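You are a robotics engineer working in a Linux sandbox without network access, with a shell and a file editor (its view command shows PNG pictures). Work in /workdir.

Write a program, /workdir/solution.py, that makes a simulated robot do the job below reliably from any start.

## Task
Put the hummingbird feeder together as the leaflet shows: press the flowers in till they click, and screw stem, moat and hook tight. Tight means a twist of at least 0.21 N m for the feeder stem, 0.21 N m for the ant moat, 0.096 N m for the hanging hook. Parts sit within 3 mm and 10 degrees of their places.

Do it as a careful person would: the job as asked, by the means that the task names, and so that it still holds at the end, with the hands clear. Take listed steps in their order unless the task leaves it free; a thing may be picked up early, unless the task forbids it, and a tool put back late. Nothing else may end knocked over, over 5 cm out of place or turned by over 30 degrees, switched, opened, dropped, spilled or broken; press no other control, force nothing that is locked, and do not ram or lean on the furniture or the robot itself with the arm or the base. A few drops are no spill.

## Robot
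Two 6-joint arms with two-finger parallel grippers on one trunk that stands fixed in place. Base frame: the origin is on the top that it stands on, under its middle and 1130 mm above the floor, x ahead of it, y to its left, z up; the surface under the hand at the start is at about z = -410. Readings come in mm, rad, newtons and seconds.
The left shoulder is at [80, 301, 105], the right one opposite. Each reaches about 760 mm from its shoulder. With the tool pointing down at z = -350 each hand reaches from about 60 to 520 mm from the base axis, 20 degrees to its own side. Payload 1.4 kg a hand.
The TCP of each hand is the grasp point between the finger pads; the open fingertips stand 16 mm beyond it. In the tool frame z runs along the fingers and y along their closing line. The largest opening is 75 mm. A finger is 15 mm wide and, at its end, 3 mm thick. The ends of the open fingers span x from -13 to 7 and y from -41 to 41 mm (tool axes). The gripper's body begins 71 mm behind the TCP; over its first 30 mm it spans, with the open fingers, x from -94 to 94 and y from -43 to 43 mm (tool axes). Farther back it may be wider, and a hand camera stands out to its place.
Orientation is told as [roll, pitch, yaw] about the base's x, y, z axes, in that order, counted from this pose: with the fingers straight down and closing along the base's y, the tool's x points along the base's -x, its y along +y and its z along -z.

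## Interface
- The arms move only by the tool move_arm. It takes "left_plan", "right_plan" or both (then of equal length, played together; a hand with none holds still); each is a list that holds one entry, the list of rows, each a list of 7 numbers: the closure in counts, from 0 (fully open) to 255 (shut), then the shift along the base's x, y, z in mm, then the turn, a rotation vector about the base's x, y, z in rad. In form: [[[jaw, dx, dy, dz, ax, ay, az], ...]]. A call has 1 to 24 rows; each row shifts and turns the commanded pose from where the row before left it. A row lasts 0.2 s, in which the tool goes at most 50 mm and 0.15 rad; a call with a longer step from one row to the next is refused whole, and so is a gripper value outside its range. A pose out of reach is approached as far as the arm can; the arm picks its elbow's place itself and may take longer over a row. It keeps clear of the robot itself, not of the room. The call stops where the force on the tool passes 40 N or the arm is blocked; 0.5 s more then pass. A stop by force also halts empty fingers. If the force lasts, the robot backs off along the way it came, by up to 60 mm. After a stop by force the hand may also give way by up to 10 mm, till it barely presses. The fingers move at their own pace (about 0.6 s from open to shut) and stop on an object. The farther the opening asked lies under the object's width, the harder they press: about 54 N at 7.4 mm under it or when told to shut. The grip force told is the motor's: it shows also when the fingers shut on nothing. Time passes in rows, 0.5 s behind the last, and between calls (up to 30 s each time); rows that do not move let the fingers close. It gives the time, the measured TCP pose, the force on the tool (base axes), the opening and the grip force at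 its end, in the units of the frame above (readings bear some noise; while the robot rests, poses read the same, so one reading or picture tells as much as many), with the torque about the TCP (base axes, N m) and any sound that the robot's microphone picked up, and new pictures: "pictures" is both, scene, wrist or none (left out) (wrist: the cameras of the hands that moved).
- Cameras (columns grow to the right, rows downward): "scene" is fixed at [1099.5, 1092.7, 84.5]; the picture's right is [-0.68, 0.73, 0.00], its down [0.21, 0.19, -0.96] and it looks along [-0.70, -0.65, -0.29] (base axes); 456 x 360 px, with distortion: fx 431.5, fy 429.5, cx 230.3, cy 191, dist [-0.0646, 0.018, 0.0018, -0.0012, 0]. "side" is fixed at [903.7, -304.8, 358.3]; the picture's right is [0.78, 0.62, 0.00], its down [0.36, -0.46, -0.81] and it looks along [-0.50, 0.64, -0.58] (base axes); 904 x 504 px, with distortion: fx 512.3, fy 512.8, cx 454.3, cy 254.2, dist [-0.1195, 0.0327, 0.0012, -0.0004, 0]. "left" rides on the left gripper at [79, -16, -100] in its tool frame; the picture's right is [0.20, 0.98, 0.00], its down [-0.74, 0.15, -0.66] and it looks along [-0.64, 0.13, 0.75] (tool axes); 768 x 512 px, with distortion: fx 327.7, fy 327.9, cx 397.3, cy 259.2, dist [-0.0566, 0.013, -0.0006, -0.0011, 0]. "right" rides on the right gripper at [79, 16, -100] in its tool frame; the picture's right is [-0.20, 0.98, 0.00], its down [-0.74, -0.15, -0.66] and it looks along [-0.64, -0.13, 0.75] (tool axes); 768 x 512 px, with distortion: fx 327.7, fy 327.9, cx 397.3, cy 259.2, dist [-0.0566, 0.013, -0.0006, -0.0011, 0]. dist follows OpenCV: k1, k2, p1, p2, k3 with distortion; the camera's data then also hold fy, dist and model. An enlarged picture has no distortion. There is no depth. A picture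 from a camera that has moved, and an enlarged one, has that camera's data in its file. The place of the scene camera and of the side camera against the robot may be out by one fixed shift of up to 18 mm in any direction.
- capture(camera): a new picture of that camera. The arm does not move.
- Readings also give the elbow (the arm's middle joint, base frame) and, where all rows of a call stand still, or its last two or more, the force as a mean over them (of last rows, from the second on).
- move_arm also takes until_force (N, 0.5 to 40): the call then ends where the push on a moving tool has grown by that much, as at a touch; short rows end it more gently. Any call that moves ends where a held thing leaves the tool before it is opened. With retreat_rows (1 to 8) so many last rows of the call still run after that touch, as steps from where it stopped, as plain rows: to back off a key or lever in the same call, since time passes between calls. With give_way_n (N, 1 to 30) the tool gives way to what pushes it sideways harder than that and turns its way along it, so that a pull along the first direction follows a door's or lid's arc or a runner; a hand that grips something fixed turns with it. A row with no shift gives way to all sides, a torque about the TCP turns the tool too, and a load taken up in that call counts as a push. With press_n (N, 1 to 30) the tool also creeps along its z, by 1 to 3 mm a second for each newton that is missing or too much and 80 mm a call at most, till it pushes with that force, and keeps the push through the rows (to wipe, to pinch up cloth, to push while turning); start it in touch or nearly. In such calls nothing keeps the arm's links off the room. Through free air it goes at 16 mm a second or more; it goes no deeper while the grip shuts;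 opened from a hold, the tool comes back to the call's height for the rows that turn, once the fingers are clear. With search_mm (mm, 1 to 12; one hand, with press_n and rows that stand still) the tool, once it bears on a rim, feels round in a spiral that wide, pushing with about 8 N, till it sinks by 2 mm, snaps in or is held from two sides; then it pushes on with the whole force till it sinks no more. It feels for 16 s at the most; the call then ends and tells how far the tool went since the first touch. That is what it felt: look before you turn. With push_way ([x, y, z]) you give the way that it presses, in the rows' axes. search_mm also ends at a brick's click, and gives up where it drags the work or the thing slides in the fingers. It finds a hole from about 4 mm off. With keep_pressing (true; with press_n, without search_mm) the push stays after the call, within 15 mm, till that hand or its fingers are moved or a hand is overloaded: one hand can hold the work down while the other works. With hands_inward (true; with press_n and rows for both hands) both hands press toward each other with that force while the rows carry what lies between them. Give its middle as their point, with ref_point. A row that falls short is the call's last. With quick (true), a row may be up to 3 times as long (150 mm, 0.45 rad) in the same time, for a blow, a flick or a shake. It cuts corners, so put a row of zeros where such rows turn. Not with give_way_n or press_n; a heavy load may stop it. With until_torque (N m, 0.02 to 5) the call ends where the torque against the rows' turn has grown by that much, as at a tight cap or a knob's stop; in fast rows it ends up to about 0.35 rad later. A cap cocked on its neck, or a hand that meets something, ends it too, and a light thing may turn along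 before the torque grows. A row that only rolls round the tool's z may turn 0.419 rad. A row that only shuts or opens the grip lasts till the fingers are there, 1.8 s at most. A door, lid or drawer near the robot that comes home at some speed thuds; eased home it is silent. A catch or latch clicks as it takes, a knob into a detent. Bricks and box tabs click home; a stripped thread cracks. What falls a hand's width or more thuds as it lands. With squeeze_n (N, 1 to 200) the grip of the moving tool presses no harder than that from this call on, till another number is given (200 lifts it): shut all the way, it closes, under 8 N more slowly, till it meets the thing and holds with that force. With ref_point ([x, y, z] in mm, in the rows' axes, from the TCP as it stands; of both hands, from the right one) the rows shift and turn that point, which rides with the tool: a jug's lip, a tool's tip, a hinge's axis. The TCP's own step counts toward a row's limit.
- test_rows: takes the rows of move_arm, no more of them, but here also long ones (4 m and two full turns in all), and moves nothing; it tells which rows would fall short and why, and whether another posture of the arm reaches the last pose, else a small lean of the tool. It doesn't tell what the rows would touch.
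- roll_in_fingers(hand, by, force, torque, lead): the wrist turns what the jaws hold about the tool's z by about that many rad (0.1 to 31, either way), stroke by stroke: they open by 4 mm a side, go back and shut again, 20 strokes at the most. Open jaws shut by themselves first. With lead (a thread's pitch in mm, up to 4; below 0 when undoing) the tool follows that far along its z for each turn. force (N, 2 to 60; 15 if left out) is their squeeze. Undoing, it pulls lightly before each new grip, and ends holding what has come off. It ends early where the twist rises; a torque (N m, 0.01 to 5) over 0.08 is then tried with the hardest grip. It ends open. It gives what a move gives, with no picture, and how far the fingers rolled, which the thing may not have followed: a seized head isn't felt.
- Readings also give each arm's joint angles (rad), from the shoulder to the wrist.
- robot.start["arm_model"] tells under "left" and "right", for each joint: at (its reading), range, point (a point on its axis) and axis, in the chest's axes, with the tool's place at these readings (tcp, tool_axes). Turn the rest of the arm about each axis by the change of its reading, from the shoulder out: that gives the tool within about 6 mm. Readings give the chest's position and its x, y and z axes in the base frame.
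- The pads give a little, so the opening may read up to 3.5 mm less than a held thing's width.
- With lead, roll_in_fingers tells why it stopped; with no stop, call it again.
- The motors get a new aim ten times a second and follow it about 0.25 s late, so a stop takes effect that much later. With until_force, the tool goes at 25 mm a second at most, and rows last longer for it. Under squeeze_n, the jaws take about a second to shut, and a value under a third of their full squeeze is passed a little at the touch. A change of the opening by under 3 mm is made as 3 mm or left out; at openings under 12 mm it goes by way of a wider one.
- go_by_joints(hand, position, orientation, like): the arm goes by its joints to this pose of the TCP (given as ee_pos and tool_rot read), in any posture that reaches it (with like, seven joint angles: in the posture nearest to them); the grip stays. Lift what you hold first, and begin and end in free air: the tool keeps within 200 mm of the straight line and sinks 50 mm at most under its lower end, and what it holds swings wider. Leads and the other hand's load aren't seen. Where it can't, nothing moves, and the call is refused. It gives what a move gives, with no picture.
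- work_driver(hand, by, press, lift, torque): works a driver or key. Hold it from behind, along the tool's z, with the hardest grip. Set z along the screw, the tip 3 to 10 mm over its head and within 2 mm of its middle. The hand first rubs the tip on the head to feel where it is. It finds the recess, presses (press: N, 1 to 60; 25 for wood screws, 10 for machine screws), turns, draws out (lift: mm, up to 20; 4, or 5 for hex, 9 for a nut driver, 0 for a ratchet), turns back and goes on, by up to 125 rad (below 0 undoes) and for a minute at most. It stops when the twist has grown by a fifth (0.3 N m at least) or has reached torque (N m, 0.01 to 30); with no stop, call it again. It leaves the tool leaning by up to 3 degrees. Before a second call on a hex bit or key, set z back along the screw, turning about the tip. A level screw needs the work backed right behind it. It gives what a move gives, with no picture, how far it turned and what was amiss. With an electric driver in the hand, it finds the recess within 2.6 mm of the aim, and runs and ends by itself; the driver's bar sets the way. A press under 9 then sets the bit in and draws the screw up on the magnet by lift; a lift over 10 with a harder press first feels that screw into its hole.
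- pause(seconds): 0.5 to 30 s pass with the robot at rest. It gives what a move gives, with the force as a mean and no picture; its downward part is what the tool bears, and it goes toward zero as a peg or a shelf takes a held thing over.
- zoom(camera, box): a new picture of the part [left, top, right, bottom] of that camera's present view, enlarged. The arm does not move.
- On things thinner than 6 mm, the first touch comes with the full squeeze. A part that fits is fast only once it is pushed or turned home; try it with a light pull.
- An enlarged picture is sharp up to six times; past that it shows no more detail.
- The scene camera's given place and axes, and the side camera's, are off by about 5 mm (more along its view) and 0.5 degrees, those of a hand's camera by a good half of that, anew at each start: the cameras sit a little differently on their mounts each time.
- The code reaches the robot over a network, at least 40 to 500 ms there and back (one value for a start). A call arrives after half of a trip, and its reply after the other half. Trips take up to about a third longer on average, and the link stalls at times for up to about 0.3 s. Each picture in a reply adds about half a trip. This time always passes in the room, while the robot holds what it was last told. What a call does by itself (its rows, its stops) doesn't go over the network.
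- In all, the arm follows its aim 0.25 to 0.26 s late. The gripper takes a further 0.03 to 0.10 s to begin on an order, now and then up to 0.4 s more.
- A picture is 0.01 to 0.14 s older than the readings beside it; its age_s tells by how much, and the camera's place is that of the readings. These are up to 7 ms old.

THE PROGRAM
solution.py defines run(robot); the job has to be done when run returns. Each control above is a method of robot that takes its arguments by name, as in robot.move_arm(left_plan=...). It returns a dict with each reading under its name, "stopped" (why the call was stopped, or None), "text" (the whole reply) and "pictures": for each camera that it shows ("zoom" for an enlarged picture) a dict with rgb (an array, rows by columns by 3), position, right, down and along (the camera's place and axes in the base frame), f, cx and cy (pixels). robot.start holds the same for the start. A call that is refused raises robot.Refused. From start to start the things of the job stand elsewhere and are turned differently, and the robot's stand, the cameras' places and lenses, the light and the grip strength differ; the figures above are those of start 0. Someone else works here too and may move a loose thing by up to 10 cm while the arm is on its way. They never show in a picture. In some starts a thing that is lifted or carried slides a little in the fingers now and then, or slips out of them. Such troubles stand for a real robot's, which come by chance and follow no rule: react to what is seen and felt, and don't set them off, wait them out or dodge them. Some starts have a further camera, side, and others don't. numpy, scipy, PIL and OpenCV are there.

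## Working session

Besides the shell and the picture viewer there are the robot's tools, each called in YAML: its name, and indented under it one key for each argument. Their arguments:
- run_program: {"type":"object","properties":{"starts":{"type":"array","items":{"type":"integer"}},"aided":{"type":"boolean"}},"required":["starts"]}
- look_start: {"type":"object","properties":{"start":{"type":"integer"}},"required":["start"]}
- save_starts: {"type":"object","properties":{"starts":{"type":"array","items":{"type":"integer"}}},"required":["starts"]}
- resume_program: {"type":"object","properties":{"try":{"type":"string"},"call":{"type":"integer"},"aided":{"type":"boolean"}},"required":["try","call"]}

Start 0 reads:
t: 0.0
left_ee_pos: [240.2, 308.4, 117.7]
left_tool_rot: [-0.005, 0.004, 0.0]
left_ft_force: [0.0, -0.4, -0.9]
left_ft_torque: [-0.02, -0.01, -0.01]
left_grip_width: 75.0
left_grasp_force: 0.0
left_joint angles: [-0.04, -0.178, 0.0, 2.018, 1.306, 1.566, -0.04]
left_elbow: [33.0, 298.9, 365.0]
right_ee_pos: [265.9, 53.3, 111.6]
right_tool_rot: [-0.012, 0.012, 0.012]
right_ft_force: [0.0, 0.0, 0.1]
right_ft_torque: [0.01, 0.03, 0.01]
right_grip_width: 75.0
right_grasp_force: 0.0
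right_joint angles: [0.955, 0.695, 0.0, 0.942, 1.522, 1.569, 0.942]
right_elbow: [169.0, -146.0, 308.0]
chest position: [-0.1, 0.0, 104.8]
chest axes: [[1.0, 0.0, 0.0], [0.0, 1.0, 0.0], [0.0, 0.0, 1.0]]
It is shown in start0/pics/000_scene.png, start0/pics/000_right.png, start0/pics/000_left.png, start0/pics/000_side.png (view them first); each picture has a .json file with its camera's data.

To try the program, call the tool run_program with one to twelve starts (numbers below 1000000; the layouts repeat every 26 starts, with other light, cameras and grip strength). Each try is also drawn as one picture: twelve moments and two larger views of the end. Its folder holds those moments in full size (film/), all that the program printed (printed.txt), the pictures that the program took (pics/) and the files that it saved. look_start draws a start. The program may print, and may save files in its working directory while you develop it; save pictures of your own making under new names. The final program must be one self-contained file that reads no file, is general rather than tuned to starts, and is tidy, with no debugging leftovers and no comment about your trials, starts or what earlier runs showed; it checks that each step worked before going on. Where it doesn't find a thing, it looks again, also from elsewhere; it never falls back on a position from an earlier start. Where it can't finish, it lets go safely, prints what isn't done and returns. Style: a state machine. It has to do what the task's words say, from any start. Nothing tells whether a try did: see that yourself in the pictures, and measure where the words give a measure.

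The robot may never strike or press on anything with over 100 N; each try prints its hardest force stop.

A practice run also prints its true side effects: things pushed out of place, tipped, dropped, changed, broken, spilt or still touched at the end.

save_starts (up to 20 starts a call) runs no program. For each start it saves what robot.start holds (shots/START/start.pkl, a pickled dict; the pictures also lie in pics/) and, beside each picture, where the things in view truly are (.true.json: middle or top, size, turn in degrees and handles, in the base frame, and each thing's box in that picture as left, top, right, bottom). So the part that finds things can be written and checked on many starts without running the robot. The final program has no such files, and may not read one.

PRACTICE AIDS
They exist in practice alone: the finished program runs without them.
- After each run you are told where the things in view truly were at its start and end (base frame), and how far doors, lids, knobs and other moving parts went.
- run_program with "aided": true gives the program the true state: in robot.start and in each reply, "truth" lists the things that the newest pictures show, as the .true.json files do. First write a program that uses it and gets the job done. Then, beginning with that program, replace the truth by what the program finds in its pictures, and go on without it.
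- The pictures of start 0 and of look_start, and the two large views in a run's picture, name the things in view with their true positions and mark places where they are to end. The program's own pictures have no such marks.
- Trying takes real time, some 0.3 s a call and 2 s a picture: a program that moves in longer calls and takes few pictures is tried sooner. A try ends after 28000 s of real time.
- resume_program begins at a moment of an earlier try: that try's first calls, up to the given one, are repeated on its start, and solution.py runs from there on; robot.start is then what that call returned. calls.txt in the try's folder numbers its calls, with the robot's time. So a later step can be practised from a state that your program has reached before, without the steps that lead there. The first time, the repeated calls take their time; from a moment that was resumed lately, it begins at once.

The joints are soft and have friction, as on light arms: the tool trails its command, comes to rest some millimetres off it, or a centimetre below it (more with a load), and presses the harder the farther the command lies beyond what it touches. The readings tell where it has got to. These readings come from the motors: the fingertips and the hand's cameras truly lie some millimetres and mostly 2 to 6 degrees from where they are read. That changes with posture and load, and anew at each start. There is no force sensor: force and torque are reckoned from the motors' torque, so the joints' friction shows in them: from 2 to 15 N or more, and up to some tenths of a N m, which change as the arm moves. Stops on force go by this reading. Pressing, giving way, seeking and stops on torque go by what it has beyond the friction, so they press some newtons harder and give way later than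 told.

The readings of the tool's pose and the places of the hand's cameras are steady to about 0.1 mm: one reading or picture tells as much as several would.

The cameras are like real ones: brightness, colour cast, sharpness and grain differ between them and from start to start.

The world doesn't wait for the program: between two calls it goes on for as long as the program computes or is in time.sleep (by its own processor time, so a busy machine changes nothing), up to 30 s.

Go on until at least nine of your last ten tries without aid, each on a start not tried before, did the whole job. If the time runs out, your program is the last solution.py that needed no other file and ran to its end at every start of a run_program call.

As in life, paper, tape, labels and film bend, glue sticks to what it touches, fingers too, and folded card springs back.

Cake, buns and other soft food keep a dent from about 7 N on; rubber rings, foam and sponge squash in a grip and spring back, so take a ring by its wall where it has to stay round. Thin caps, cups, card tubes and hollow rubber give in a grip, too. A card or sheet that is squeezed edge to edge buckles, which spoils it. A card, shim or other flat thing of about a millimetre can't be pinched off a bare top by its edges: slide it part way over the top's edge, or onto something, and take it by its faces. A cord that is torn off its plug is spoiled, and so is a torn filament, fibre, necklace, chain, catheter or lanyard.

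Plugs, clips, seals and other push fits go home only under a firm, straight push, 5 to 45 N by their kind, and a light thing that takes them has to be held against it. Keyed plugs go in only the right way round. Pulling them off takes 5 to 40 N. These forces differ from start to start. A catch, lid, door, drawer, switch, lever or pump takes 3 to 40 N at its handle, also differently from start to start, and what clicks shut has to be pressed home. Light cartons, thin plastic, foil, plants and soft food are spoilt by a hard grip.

```bash
cd /workdir; ls -laR . | head -50; cat start0/pics/*.json | head -150; nproc; free -g
```

```text
.:
total 16
drwxr-xr-x  4 agent agent 4096 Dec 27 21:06 .
drwxr-xr-x 22 root  root  4096 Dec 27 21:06 ..
drwxr-xr-x  2 agent agent 4096 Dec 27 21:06 pics
drwxr-xr-x  3 agent agent 4096 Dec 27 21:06 start0

./pics:
total 8
drwxr-xr-x 2 agent agent 4096 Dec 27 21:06 .
drwxr-xr-x 4 agent agent 4096 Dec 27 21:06 ..

./start0:
total 12
drwxr-xr-x 3 agent agent 4096 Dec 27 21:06 .
drwxr-xr-x 4 agent agent 4096 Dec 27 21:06 ..
drwxr-xr-x 2 agent agent 4096 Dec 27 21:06 pics

./start0/pics:
total 2072
drwxr-xr-x 2 agent agent   4096 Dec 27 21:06 .
drwxr-xr-x 3 agent agent   4096 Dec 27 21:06 ..
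-rw-r--r-- 1 agent agent    275 Jan  1  1970 000_left.json
-rw-r--r-- 1 agent agent 557910 Jan  1  1970 000_left.png
-rw-r--r-- 1 agent agent    274 Jan  1  1970 000_right.json
-rw-r--r-- 1 agent agent 532729 Jan  1  1970 000_right.png
-rw-r--r-- 1 agent agent    274 Jan  1  1970 000_scene.json
-rw-r--r-- 1 agent agent 298124 Jan  1  1970 000_scene.png
-rw-r--r-- 1 agent agent    274 Jan  1  1970 000_side.json
-rw-r--r-- 1 agent agent 697735 Jan  1  1970 000_side.png
{"position": [161.6, 291.4, 219.2], "right": [-0.2055, 0.9786, -0.0044], "down": [0.7407, 0.1584, 0.6529], "along": [0.6396, 0.1309, -0.7574], "f": 327.7, "cx": 397.3, "cy": 259.2, "fy": 327.9, "dist": [-0.0566, 0.013, -0.0006, -0.0011, 0], "model": "radial", "age_s": 0.052}{"position": [188.7, 69.4, 212.0], "right": [0.1887, 0.982, -0.0158], "down": [0.7488, -0.1334, 0.6492], "along": [0.6353, -0.1343, -0.7605], "f": 327.7, "cx": 397.3, "cy": 259.2, "fy": 327.9, "dist": [-0.0566, 0.013, -0.0006, -0.0011, 0], "model": "radial", "age_s": 0.039}{"position": [1099.5, 1092.7, 84.5], "right": [-0.6797, 0.7335, 0.0], "down": [0.2102, 0.1948, -0.9581], "along": [-0.7027, -0.6512, -0.2865], "f": 431.5, "cx": 230.3, "cy": 191.0, "fy": 429.5, "dist": [-0.0646, 0.018, 0.0018, -0.0012, 0], "model": "radial", "age_s": 0.091}{"position": [903.7, -304.8, 358.3], "right": [0.7844, 0.6202, 0.0], "down": [0.3604, -0.4558, -0.8138], "along": [-0.5048, 0.6384, -0.5811], "f": 512.3, "cx": 454.3, "cy": 254.2, "fy": 512.8, "dist": [-0.1195, 0.0327, 0.0012, -0.0004, 0], "model": "radial", "age_s": 0.051}2
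               total        used        free      shared  buff/cache   available
Mem:               3           0           3           0           0           3
Swap:              0           0           0
```

View /workdir/start0/pics/000_scene.png

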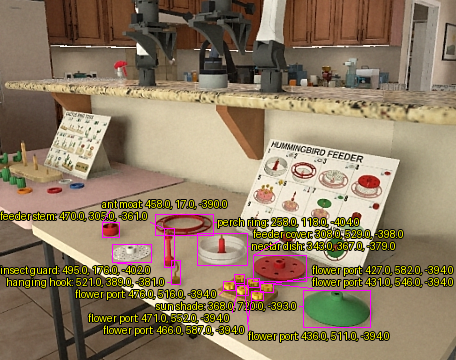

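View /workdir/start0/pics/000_right.png

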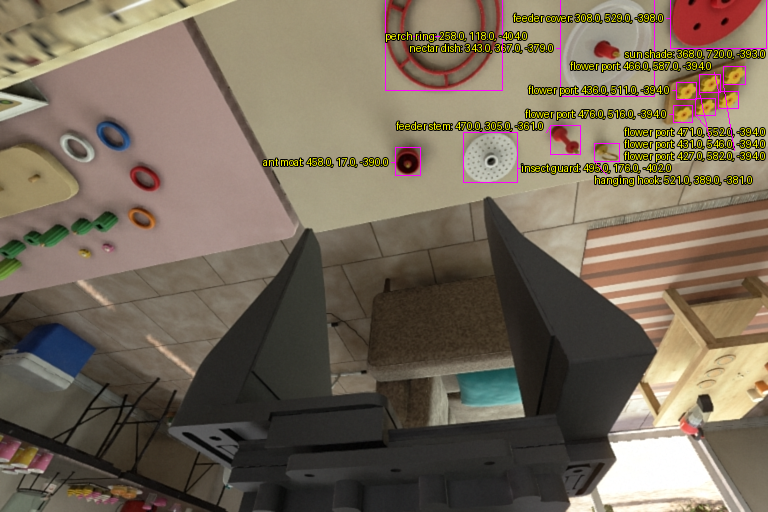

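View /workdir/start0/pics/000_left.png

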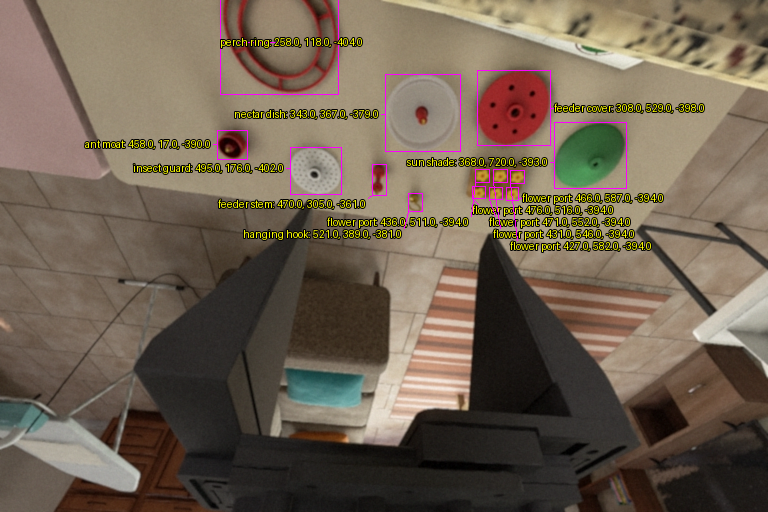

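View /workdir/start0/pics/000_side.png

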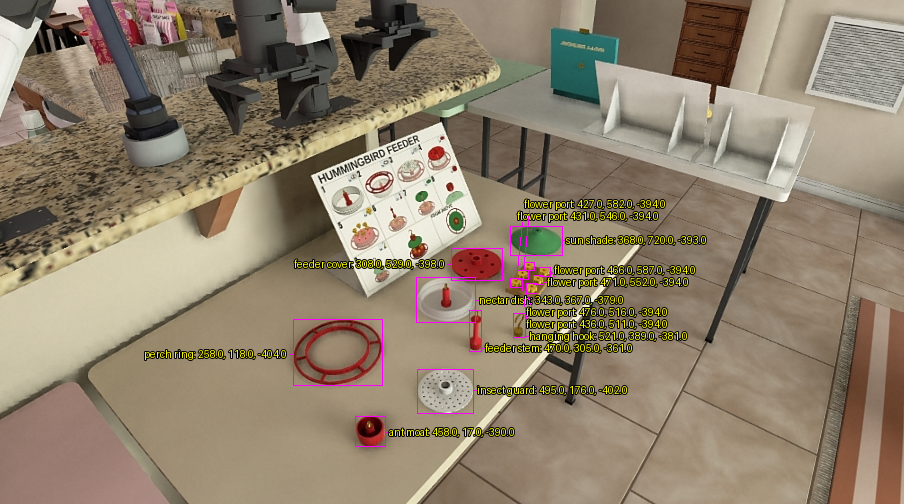

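```bash
cd /workdir; cat > solution.py <<'E'
import numpy as np, cv2
def run(robot):
    s=robot.start
    print({k:(v if k not in('pictures',) else list(v)) for k,v in s.items()})
    r=robot.zoom(camera='scene', box=[250,130,410,270])
    print(r['text'])
    r=robot.zoom(camera='scene', box=[255,150,335,215])
    r=robot.zoom(camera='scene', box=[320,160,400,225])
    r=robot.zoom(camera='scene', box=[245,195,325,260])
    r=robot.zoom(camera='scene', box=[310,205,390,270])
    r=robot.zoom(camera='side', box=[300,115,490,305])
    r=robot.zoom(camera='side', box=[400,220,580,360])
    r=robot.zoom(camera='side', box=[280,300,500,460])
E
```

```text
(no output)
```

run_program:
  starts: [0]
  aided: true

```text
start 0: the program ran to its end; ended at 2 s after 8 calls; force stops 0; side effects: none; picture: runs/001_start0/film.png
truly, at the start (base frame, mm): nectar dish middle [343.0, 367.0, -379.0], turned 89.0 degrees; perch ring middle [258.0, 118.0, -404.0], turned 116.0 degrees; insect guard middle [495.0, 176.0, -402.0], turned 92.0 degrees; feeder cover middle [308.0, 529.0, -398.0], turned 86.0 degrees; sun shade middle [368.0, 720.0, -393.0], turned 60.0 degrees; flower port middle [476.0, 516.0, -394.0], turned 97.0 degrees; flower port middle [471.0, 552.0, -394.0], turned 97.0 degrees; flower port middle [466.0, 587.0, -394.0], turned 97.0 degrees; flower port middle [436.0, 511.0, -394.0], turned 97.0 degrees; flower port middle [431.0, 546.0, -394.0], turned 97.0 degrees; flower port middle [427.0, 582.0, -394.0], turned 97.0 degrees; feeder stem middle [470.0, 305.0, -361.0], turned 86.0 degrees; ant moat middle [458.0, 17.0, -390.0], turned 87.0 degrees; hanging hook middle [521.0, 389.0, -381.0], turned 82.0 degrees
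truly, at the end (base frame, mm): nectar dish middle [343.0, 367.0, -379.0], turned 89.0 degrees; perch ring middle [258.0, 118.0, -404.0], turned 116.0 degrees; insect guard middle [495.0, 176.0, -402.0], turned 92.0 degrees; feeder cover middle [308.0, 529.0, -398.0], turned 86.0 degrees; sun shade middle [368.0, 720.0, -393.0], turned 60.0 degrees; flower port middle [476.0, 516.0, -394.0], turned 97.0 degrees; flower port middle [471.0, 552.0, -394.0], turned 97.0 degrees; flower port middle [466.0, 587.0, -394.0], turned 97.0 degrees; flower port middle [436.0, 511.0, -394.0], turned 97.0 degrees; flower port middle [431.0, 546.0, -394.0], turned 97.0 degrees; flower port middle [427.0, 582.0, -394.0], turned 97.0 degrees; feeder stem middle [470.0, 305.0, -361.0], turned 86.0 degrees; ant moat middle [458.0, 17.0, -390.0], turned 87.0 degrees; hanging hook middle [521.0, 389.0, -381.0], turned 82.0 degrees
0, 'tilt': 0, 'foot_top_z': [-405.0, -384.0]}, {'name': 'flower port', 'centre': [436.0, 511.0, -394.0], 'size': [25.0, 25.0, 21.0], 'yaw': 97.0, 'tilt': 0, 'foot_top_z': [-405.0, -384.0]}, {'name': 'flower port', 'centre': [431.0, 546.0, -394.0], 'size': [25.0, 25.0, 21.0], 'yaw': 97.0, 'tilt': 0, 'foot_top_z': [-405.0, -384.0]}, {'name': 'flower port', 'centre': [427.0, 582.0, -394.0], 'size': [25.0, 25.0, 21.0], 'yaw': 97.0, 'tilt': 0, 'foot_top_z': [-405.0, -384.0]}, {'name': 'feeder stem', 'centre': [470.0, 305.0, -361.0], 'size': [26.0, 26.0, 97.0], 'yaw': 86.0, 'tilt': 0, 'foot_top_z': [-410.0, -313.0]}, {'name': 'ant moat', 'centre': [458.0, 17.0, -390.0], 'size': [48.0, 48.0, 39.0], 'yaw': 87.0, 'tilt': 0, 'foot_top_z': [-410.0, -371.0]}, {'name': 'hanging hook', 'centre': [521.0, 389.0, -381.0], 'size': [30.0, 20.0, 59.0], 'yaw': 82.0, 'tilt': 0, 'foot_top_z':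 [-410.0, -351.0]}], 'pictures': ['scene', 'right', 'left', 'side'], 'arm_model': {'left': {'at': [-0.04032, -0.1782, 0.0, 2.01778, 1.30568, 1.56643, -0.03944], 'range': [[-2.58309, 3.01942], [-1.53589, 2.05949], [0.0, 0.0], [0.03491, 3.05433], [-1.53589, 1.53589], [0.03491, 3.10669], [-2.05949, 2.05949]], 'point': [[60.0, 300.0, -40.9], [80.0, 300.8, 0.0], [80.0, 300.8, 0.0], [33.2, 298.9, 259.9], [285.1, 309.1, 252.7], [324.3, 310.7, 178.5], [284.8, 308.9, 143.4]], 'axis': [[0.0, 0.0, -1.0], [-0.0403, 0.9992, 0.0], [0.0, 0.0, 0.0], [-0.0403, 0.9992, 0.0], [-0.0403, 0.9992, 0.0], [0.9992, 0.0403, -0.0036], [0.0035, 0.0045, 1.0]], 'slides': [False, False, False, False, False, False, False], 'tcp': [240.3, 308.3, 12.5], 'tool_axes': [[-1.0, -0.0009, 0.0035], [-0.0009, 1.0, -0.0045], [-0.0035, -0.0045, -1.0]]}, 'right': {'at': [0.95504, 0.69464, 0.0, 0.94283, 1.5214, 1.56835, 0.94213], 'range': [[-2.58309, 3.01942], [-1.53589, 2.05949], [0.0, 0.0], [0.03491, 3.05433], [-1.53589, 1.53589], [0.03491, 3.10669], [-2.05949, 2.05949]], 'point': [[60.0, -300.0, -40.9], [71.5, -283.7, 0.0], [71.5, -283.7, 0.0], [169.1, -145.7, 202.9], [312.6, 57.1, 246.4], [334.7, 88.3, 171.7], [311.5, 55.6, 137.1]], 'axis': [[0.0, 0.0, 1.0], [-0.8163, 0.5776, 0.0], [0.0, 0.0, 0.0], [-0.8163, 0.5776, 0.0], [-0.8163, 0.5776, 0.0], [-0.5775, -0.8162, 0.0173], [-0.0119, -0.0127, -0.9998]], 'slides': [False, False, False, False, False, False, False], 'tcp': [265.9, 53.4, 6.6], 'tool_axes': [[-0.9998, -0.0129, 0.0121], [-0.013, 0.9998, -0.0126], [-0.0119, -0.0127, -0.9998]]}}}
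2.52 times; it has an f, cx and cy of its own
```

save_starts:
  starts: [0,1,2,3,4,5,6,7,8,9,10,11,12]

```text
shots/0: start.pkl, pics/000_scene.true.json, pics/000_right.true.json, pics/000_left.true.json, pics/000_side.true.json
shots/1: start.pkl, pics/000_scene.true.json, pics/000_right.true.json, pics/000_left.true.json, pics/000_side.true.json
shots/2: start.pkl, pics/000_scene.true.json, pics/000_right.true.json, pics/000_left.true.json, pics/000_side.true.json
shots/3: start.pkl, pics/000_scene.true.json, pics/000_right.true.json, pics/000_left.true.json, pics/000_side.true.json
shots/4: start.pkl, pics/000_scene.true.json, pics/000_right.true.json, pics/000_left.true.json, pics/000_side.true.json
shots/5: start.pkl, pics/000_scene.true.json, pics/000_right.true.json, pics/000_left.true.json, pics/000_side.true.json
shots/6: start.pkl, pics/000_scene.true.json, pics/000_right.true.json, pics/000_left.true.json, pics/000_side.true.json
shots/7: start.pkl, pics/000_scene.true.json, pics/000_right.true.json, pics/000_left.true.json, pics/000_side.true.json
shots/8: start.pkl, pics/000_scene.true.json, pics/000_right.true.json, pics/000_left.true.json, pics/000_side.true.json
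shots/9: start.pkl, pics/000_scene.true.json, pics/000_right.true.json, pics/000_left.true.json, pics/000_side.true.json
shots/10: start.pkl, pics/000_scene.true.json, pics/000_right.true.json, pics/000_left.true.json, pics/000_side.true.json
shots/11: start.pkl, pics/000_scene.true.json, pics/000_right.true.json, pics/000_left.true.json, pics/000_side.true.json
shots/12: start.pkl, pics/000_scene.true.json, pics/000_right.true.json, pics/000_left.true.json, pics/000_side.true.json
```

```bash
cd /workdir; ls -R runs/001_start0; cat runs/001_start0/printed.txt | head -c 5000; cat runs/001_start0/calls.txt; cat shots/0/pics/000_left.true.json
```

```text
runs/001_start0:
calls.txt
film
film.png
pics
printed.txt
solution.py

runs/001_start0/film:
00_0s.png
01_0s.png
02_0s.png
03_0s.png
04_0s.png
05_0s.png
06_2s.png
07_2s.png
08_2s.png
09_2s.png
10_2s.png
11_2s.png

runs/001_start0/pics:
000_left.json
000_left.png
000_right.json
000_right.png
000_scene.json
000_scene.png
000_side.json
000_side.png
001_zoom.json
001_zoom.png
002_zoom.json
002_zoom.png
003_zoom.json
003_zoom.png
004_zoom.json
004_zoom.png
005_zoom.json
005_zoom.png
006_zoom.json
006_zoom.png
007_zoom.json
007_zoom.png
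008_zoom.json
008_zoom.png
{'stopped': None, 'text': 't: 0.0\nleft_ee_pos: [240.2, 308.4, 117.7]\nleft_tool_rot: [-0.005, 0.004, 0.0]\nleft_ft_force: [0.0, -0.4, -0.9]\nleft_ft_torque: [-0.02, -0.01, -0.01]\nleft_grip_width: 75.0\nleft_grasp_force: 0.0\nleft_joint angles: [-0.04, -0.178, 0.0, 2.018, 1.306, 1.566, -0.04]\nleft_elbow: [33.0, 298.9, 365.0]\nright_ee_pos: [265.9, 53.3, 111.6]\nright_tool_rot: [-0.012, 0.012, 0.012]\nright_ft_force: [0.0, 0.0, 0.1]\nright_ft_torque: [0.01, 0.03, 0.01]\nright_grip_width: 75.0\nright_grasp_force: 0.0\nright_joint angles: [0.955, 0.695, 0.0, 0.942, 1.522, 1.569, 0.942]\nright_elbow: [169.0, -146.0, 308.0]\nchest position: [-0.1, 0.0, 104.8]\nchest axes: [[1.0, 0.0, 0.0], [0.0, 1.0, 0.0], [0.0, 0.0, 1.0]]', 't': 0.0, 'left_ee_pos': [240.2, 308.4, 117.7], 'left_tool_rot': [-0.005, 0.004, 0.0], 'left_ft_force': [0.0, -0.4, -0.9], 'left_ft_torque': [-0.02, -0.01, -0.01], 'left_grip_width': 75.0, 'left_grasp_force': 0.0, 'left_joint angles': [-0.04, -0.178, 0.0, 2.018, 1.306, 1.566, -0.04], 'left_elbow': [33.0, 298.9, 365.0], 'right_ee_pos': [265.9, 53.3, 111.6], 'right_tool_rot': [-0.012, 0.012, 0.012], 'right_ft_force': [0.0, 0.0, 0.1], 'right_ft_torque': [0.01, 0.03, 0.01], 'right_grip_width': 75.0, 'right_grasp_force': 0.0, 'right_joint angles': [0.955, 0.695, 0.0, 0.942, 1.522, 1.569, 0.942], 'right_elbow': [169.0, -146.0, 308.0], 'chest position': [-0.1, 0.0, 104.8], 'chest axes': [[1.0, 0.0, 0.0], [0.0, 1.0, 0.0], [0.0, 0.0, 1.0]], 'truth': [{'name': 'nectar dish', 'centre': [343.0, 367.0, -379.0], 'size': [132.0, 132.0, 62.0], 'yaw': 89.0, 'tilt': 0, 'foot_top_z': [-410.0, -348.0]}, {'name': 'perch ring', 'centre': [258.0, 118.0, -404.0], 'size': [180.0, 180.0, 11.0], 'yaw': 116.0, 'tilt': 0, 'foot_top_z': [-410.0, -399.0]},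 {'name': 'insect guard', 'centre': [495.0, 176.0, -402.0], 'size': [104.0, 104.0, 16.0], 'yaw': 92.0, 'tilt': 0, 'foot_top_z': [-410.0, -394.0]}, {'name': 'feeder cover', 'centre': [308.0, 529.0, -398.0], 'size': [128.0, 128.0, 24.0], 'yaw': 86.0, 'tilt': 0, 'foot_top_z': [-410.0, -386.0]}, {'name': 'sun shade', 'centre': [368.0, 720.0, -393.0], 'size': [138.0, 138.0, 34.0], 'yaw': 60.0, 'tilt': 0, 'foot_top_z': [-410.0, -376.0]}, {'name': 'flower port', 'centre': [476.0, 516.0, -394.0], 'size': [25.0, 25.0, 21.0], 'yaw': 97.0, 'tilt': 0, 'foot_top_z': [-405.0, -384.0]}, {'name': 'flower port', 'centre': [471.0, 552.0, -394.0], 'size': [25.0, 25.0, 21.0], 'yaw': 97.0, 'tilt': 0, 'foot_top_z': [-405.0, -384.0]}, {'name': 'flower port', 'centre': [466.0, 587.0, -394.0], 'size': [25.0, 25.0, 21.0], 'yaw': 97.0, 'tilt': 0, 'foot_top_z': [-405.0, -384.0]}, {'name': 'flower port', 'centre': [436.0, 511.0, -394.0], 'size': [25.0, 25.0, 21.0], 'yaw': 97.0, 'tilt': 0, 'foot_top_z': [-405.0, -384.0]}, {'name': 'flower port', 'centre': [431.0, 546.0, -394.0], 'size': [25.0, 25.0, 21.0], 'yaw': 97.0, 'tilt': 0, 'foot_top_z': [-405.0, -384.0]}, {'name': 'flower port', 'centre': [427.0, 582.0, -394.0], 'size': [25.0, 25.0, 21.0], 'yaw': 97.0, 'tilt': 0, 'foot_top_z': [-405.0, -384.0]}, {'name': 'feeder stem', 'centre': [470.0, 305.0, -361.0], 'size': [26.0, 26.0, 97.0], 'yaw': 86.0, 'tilt': 0, 'foot_top_z': [-410.0, -313.0]}, {'name': 'ant moat', 'centre': [458.0, 17.0, -390.0], 'size': [48.0, 48.0, 39.0], 'yaw': 87.0, 'tilt': 0, 'foot_top_z': [-410.0, -371.0]}, {'name': 'hanging hook', 'centre': [521.0, 389.0, -381.0], 'size': [30.0, 20.0, 59.0], 'yaw': 82.0, 'tilt': 0, 'foot_top_z': [-410.0, -351.0]}], 'pictures': ['scene', 'right', 'left', 'side'], 'arm_model': {'left': {'at': [-0.04032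, -0.1782, 0.0, 2.01778, 1.30568, 1.56643, -0.03944], 'range': [[-2.58309, 3.01942], [-1.53589, 2.05949], [0.0, 0.0], [0.03491, 3.05433], [-1.53589, 1.53589], [0.03491, 3.10669], [-2.05949, 2.05949]], 'point': [[60.0, 300.0, -40.9], [80.0, 300.8, 0.0], [80.0, 300.8, 0.0], [33.2, 298.9, 259.9], [285.1, 309.1, 252.7], [324.3, 310.7, 178.5], [284.8, 308.9, 143.4]], 'axis': [[0.0, 0.0, -1.0], [-0.0403, 0.9992, 0.0], [0.0, 0.0, 0.0], [-0.0403, 0.9992, 0.0], [-0.0403, 0.9992, 0.0], [0.9992, 0.0403, -0.0036], [0.0035, 0.0045, 1.0]], 'slides': [False, False, False, False, False, False, False], 'tcp': [240.3, 308.3, 12.5], 'tool_axes': [[-1.0, -0.0009, 0.0035], [-0.0009, 1.0, -0.0045], [-0.0035, -0.0045, -1.0]]}, 'right': {'at': [0.95504, 0.69464, 0.0, 0.94283, 1.5214, 1.56835, 0.94213], 'range': [[-2.58309, 3.01942], [-1.53589, 2.05949], [0.0, 0.0], [0.03491, 3.05433], [-1.53589, 1.53589], [0.03491, 3.10669], [-2.05949, 2.05949]], 'point': [[60.0, -300.0, -40.9], [71.5, -283.7, 0.0], [71.5, -283.7, 0.0], [169.1, -145.7, 202.9], [312.6, 57.1, 246.4], [334.7, 88.3, 171.7], [311.5, 55.6, 137.1]], 'axis': [[0.0, 0.0, 1.0], [-0.8163, 0.5776, 0.0], [0.0, 0.0, 0.0], [-0.8163, 0.5776, 0.0], [-0.8163, 0.5776, 0.0], [-0.5775, -0.8162, 0.0173], [-0.0119, -0.0127, -0.9998]], 'slides': [False, False, False, False, False, False, False], 'tcp': [265.9, 53.4, 6.6], 'tool_axes': [[-0.9998, -0.0129, 0.0121], [-0.013, 0.9991 0.1 s zoom
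2 0.4 s zoom
3 0.7 s zoom
4 0.9 s zoom
5 1.1 s zoom
6 1.4 s zoom
7 1.7 s zoom
8 1.9 s zoom
{"time_s": 0.0, "things": [{"name": "nectar dish", "centre": [343.0, 367.0, -379.0], "size": [132.0, 132.0, 62.0], "yaw": 89.0, "tilt": 0, "foot_top_z": [-410.0, -348.0], "box": [385, 74, 460, 151]}, {"name": "perch ring", "centre": [258.0, 118.0, -404.0], "size": [180.0, 180.0, 11.0], "yaw": 116.0, "tilt": 0, "foot_top_z": [-410.0, -399.0], "box": [220, -14, 338, 94]}, {"name": "insect guard", "centre": [495.0, 176.0, -402.0], "size": [104.0, 104.0, 16.0], "yaw": 92.0, "tilt": 0, "foot_top_z": [-410.0, -394.0], "box": [290, 147, 341, 194]}, {"name": "feeder cover", "centre": [308.0, 529.0, -398.0], "size": [128.0, 128.0, 24.0], "yaw": 86.0, "tilt": 0, "foot_top_z": [-410.0, -386.0], "box": [477, 70, 550, 145]}, {"name": "sun shade", "centre": [368.0, 720.0, -393.0], "size": [138.0, 138.0, 34.0], "yaw": 60.0, "tilt": 0, "foot_top_z": [-410.0, -376.0], "box": [554, 122, 626, 188]}, {"name": "flower port", "centre": [476.0, 516.0, -394.0], "size": [25.0, 25.0, 21.0], "yaw": 97.0, "tilt": 0, "foot_top_z": [-405.0, -384.0], "box": [472, 186, 485, 198]}, {"name": "flower port", "centre": [471.0, 552.0, -394.0], "size": [25.0, 25.0, 21.0], "yaw": 97.0, "tilt": 0, "foot_top_z": [-405.0, -384.0], "box": [489, 187, 502, 199]}, {"name": "flower port", "centre": [466.0, 587.0, -394.0], "size": [25.0, 25.0, 21.0], "yaw": 97.0, "tilt": 0, "foot_top_z": [-405.0, -384.0], "box": [506, 187, 518, 200]}, {"name": "flower port", "centre": [436.0, 511.0, -394.0], "size": [25.0, 25.0, 21.0], "yaw": 97.0, "tilt": 0, "foot_top_z": [-405.0, -384.0], "box": [475, 169, 489, 182]}, {"name": "flower port", "centre": [431.0, 546.0, -394.0], "size": [25.0, 25.0, 21.0], "yaw": 97.0, "tilt": 0, "foot_top_z": [-405.0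, -384.0], "box": [493, 169, 507, 182]}, {"name": "flower port", "centre": [427.0, 582.0, -394.0], "size": [25.0, 25.0, 21.0], "yaw": 97.0, "tilt": 0, "foot_top_z": [-405.0, -384.0], "box": [510, 170, 524, 183]}, {"name": "feeder stem", "centre": [470.0, 305.0, -361.0], "size": [26.0, 26.0, 97.0], "yaw": 86.0, "tilt": 0, "foot_top_z": [-410.0, -313.0], "box": [372, 164, 386, 195]}, {"name": "ant moat", "centre": [458.0, 17.0, -390.0], "size": [48.0, 48.0, 39.0], "yaw": 87.0, "tilt": 0, "foot_top_z": [-410.0, -371.0], "box": [217, 130, 247, 159]}, {"name": "hanging hook", "centre": [521.0, 389.0, -381.0], "size": [30.0, 20.0, 59.0], "yaw": 82.0, "tilt": 0, "foot_top_z": [-410.0, -351.0], "box": [408, 193, 422, 211]}]}
```

save_starts:
  starts: [13,14,15,16,17,18,19,20,21,22,23,24,25]

```text
shots/13: start.pkl, pics/000_scene.true.json, pics/000_right.true.json, pics/000_left.true.json, pics/000_side.true.json
shots/14: start.pkl, pics/000_scene.true.json, pics/000_right.true.json, pics/000_left.true.json, pics/000_side.true.json
shots/15: start.pkl, pics/000_scene.true.json, pics/000_right.true.json, pics/000_left.true.json, pics/000_side.true.json
shots/16: start.pkl, pics/000_scene.true.json, pics/000_right.true.json, pics/000_left.true.json, pics/000_side.true.json
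shots/17: start.pkl, pics/000_scene.true.json, pics/000_right.true.json, pics/000_left.true.json, pics/000_side.true.json
shots/18: start.pkl, pics/000_scene.true.json, pics/000_right.true.json, pics/000_left.true.json, pics/000_side.true.json
shots/19: start.pkl, pics/000_scene.true.json, pics/000_right.true.json, pics/000_left.true.json, pics/000_side.true.json
shots/20: start.pkl, pics/000_scene.true.json, pics/000_right.true.json, pics/000_left.true.json, pics/000_side.true.json
shots/21: start.pkl, pics/000_scene.true.json, pics/000_right.true.json, pics/000_left.true.json, pics/000_side.true.json
shots/22: start.pkl, pics/000_scene.true.json, pics/000_right.true.json, pics/000_left.true.json, pics/000_side.true.json
shots/23: start.pkl, pics/000_scene.true.json, pics/000_right.true.json, pics/000_left.true.json, pics/000_side.true.json
shots/24: start.pkl, pics/000_scene.true.json, pics/000_right.true.json, pics/000_left.true.json, pics/000_side.true.json
shots/25: start.pkl, pics/000_scene.true.json, pics/000_right.true.json, pics/000_left.true.json, pics/000_side.true.json
```

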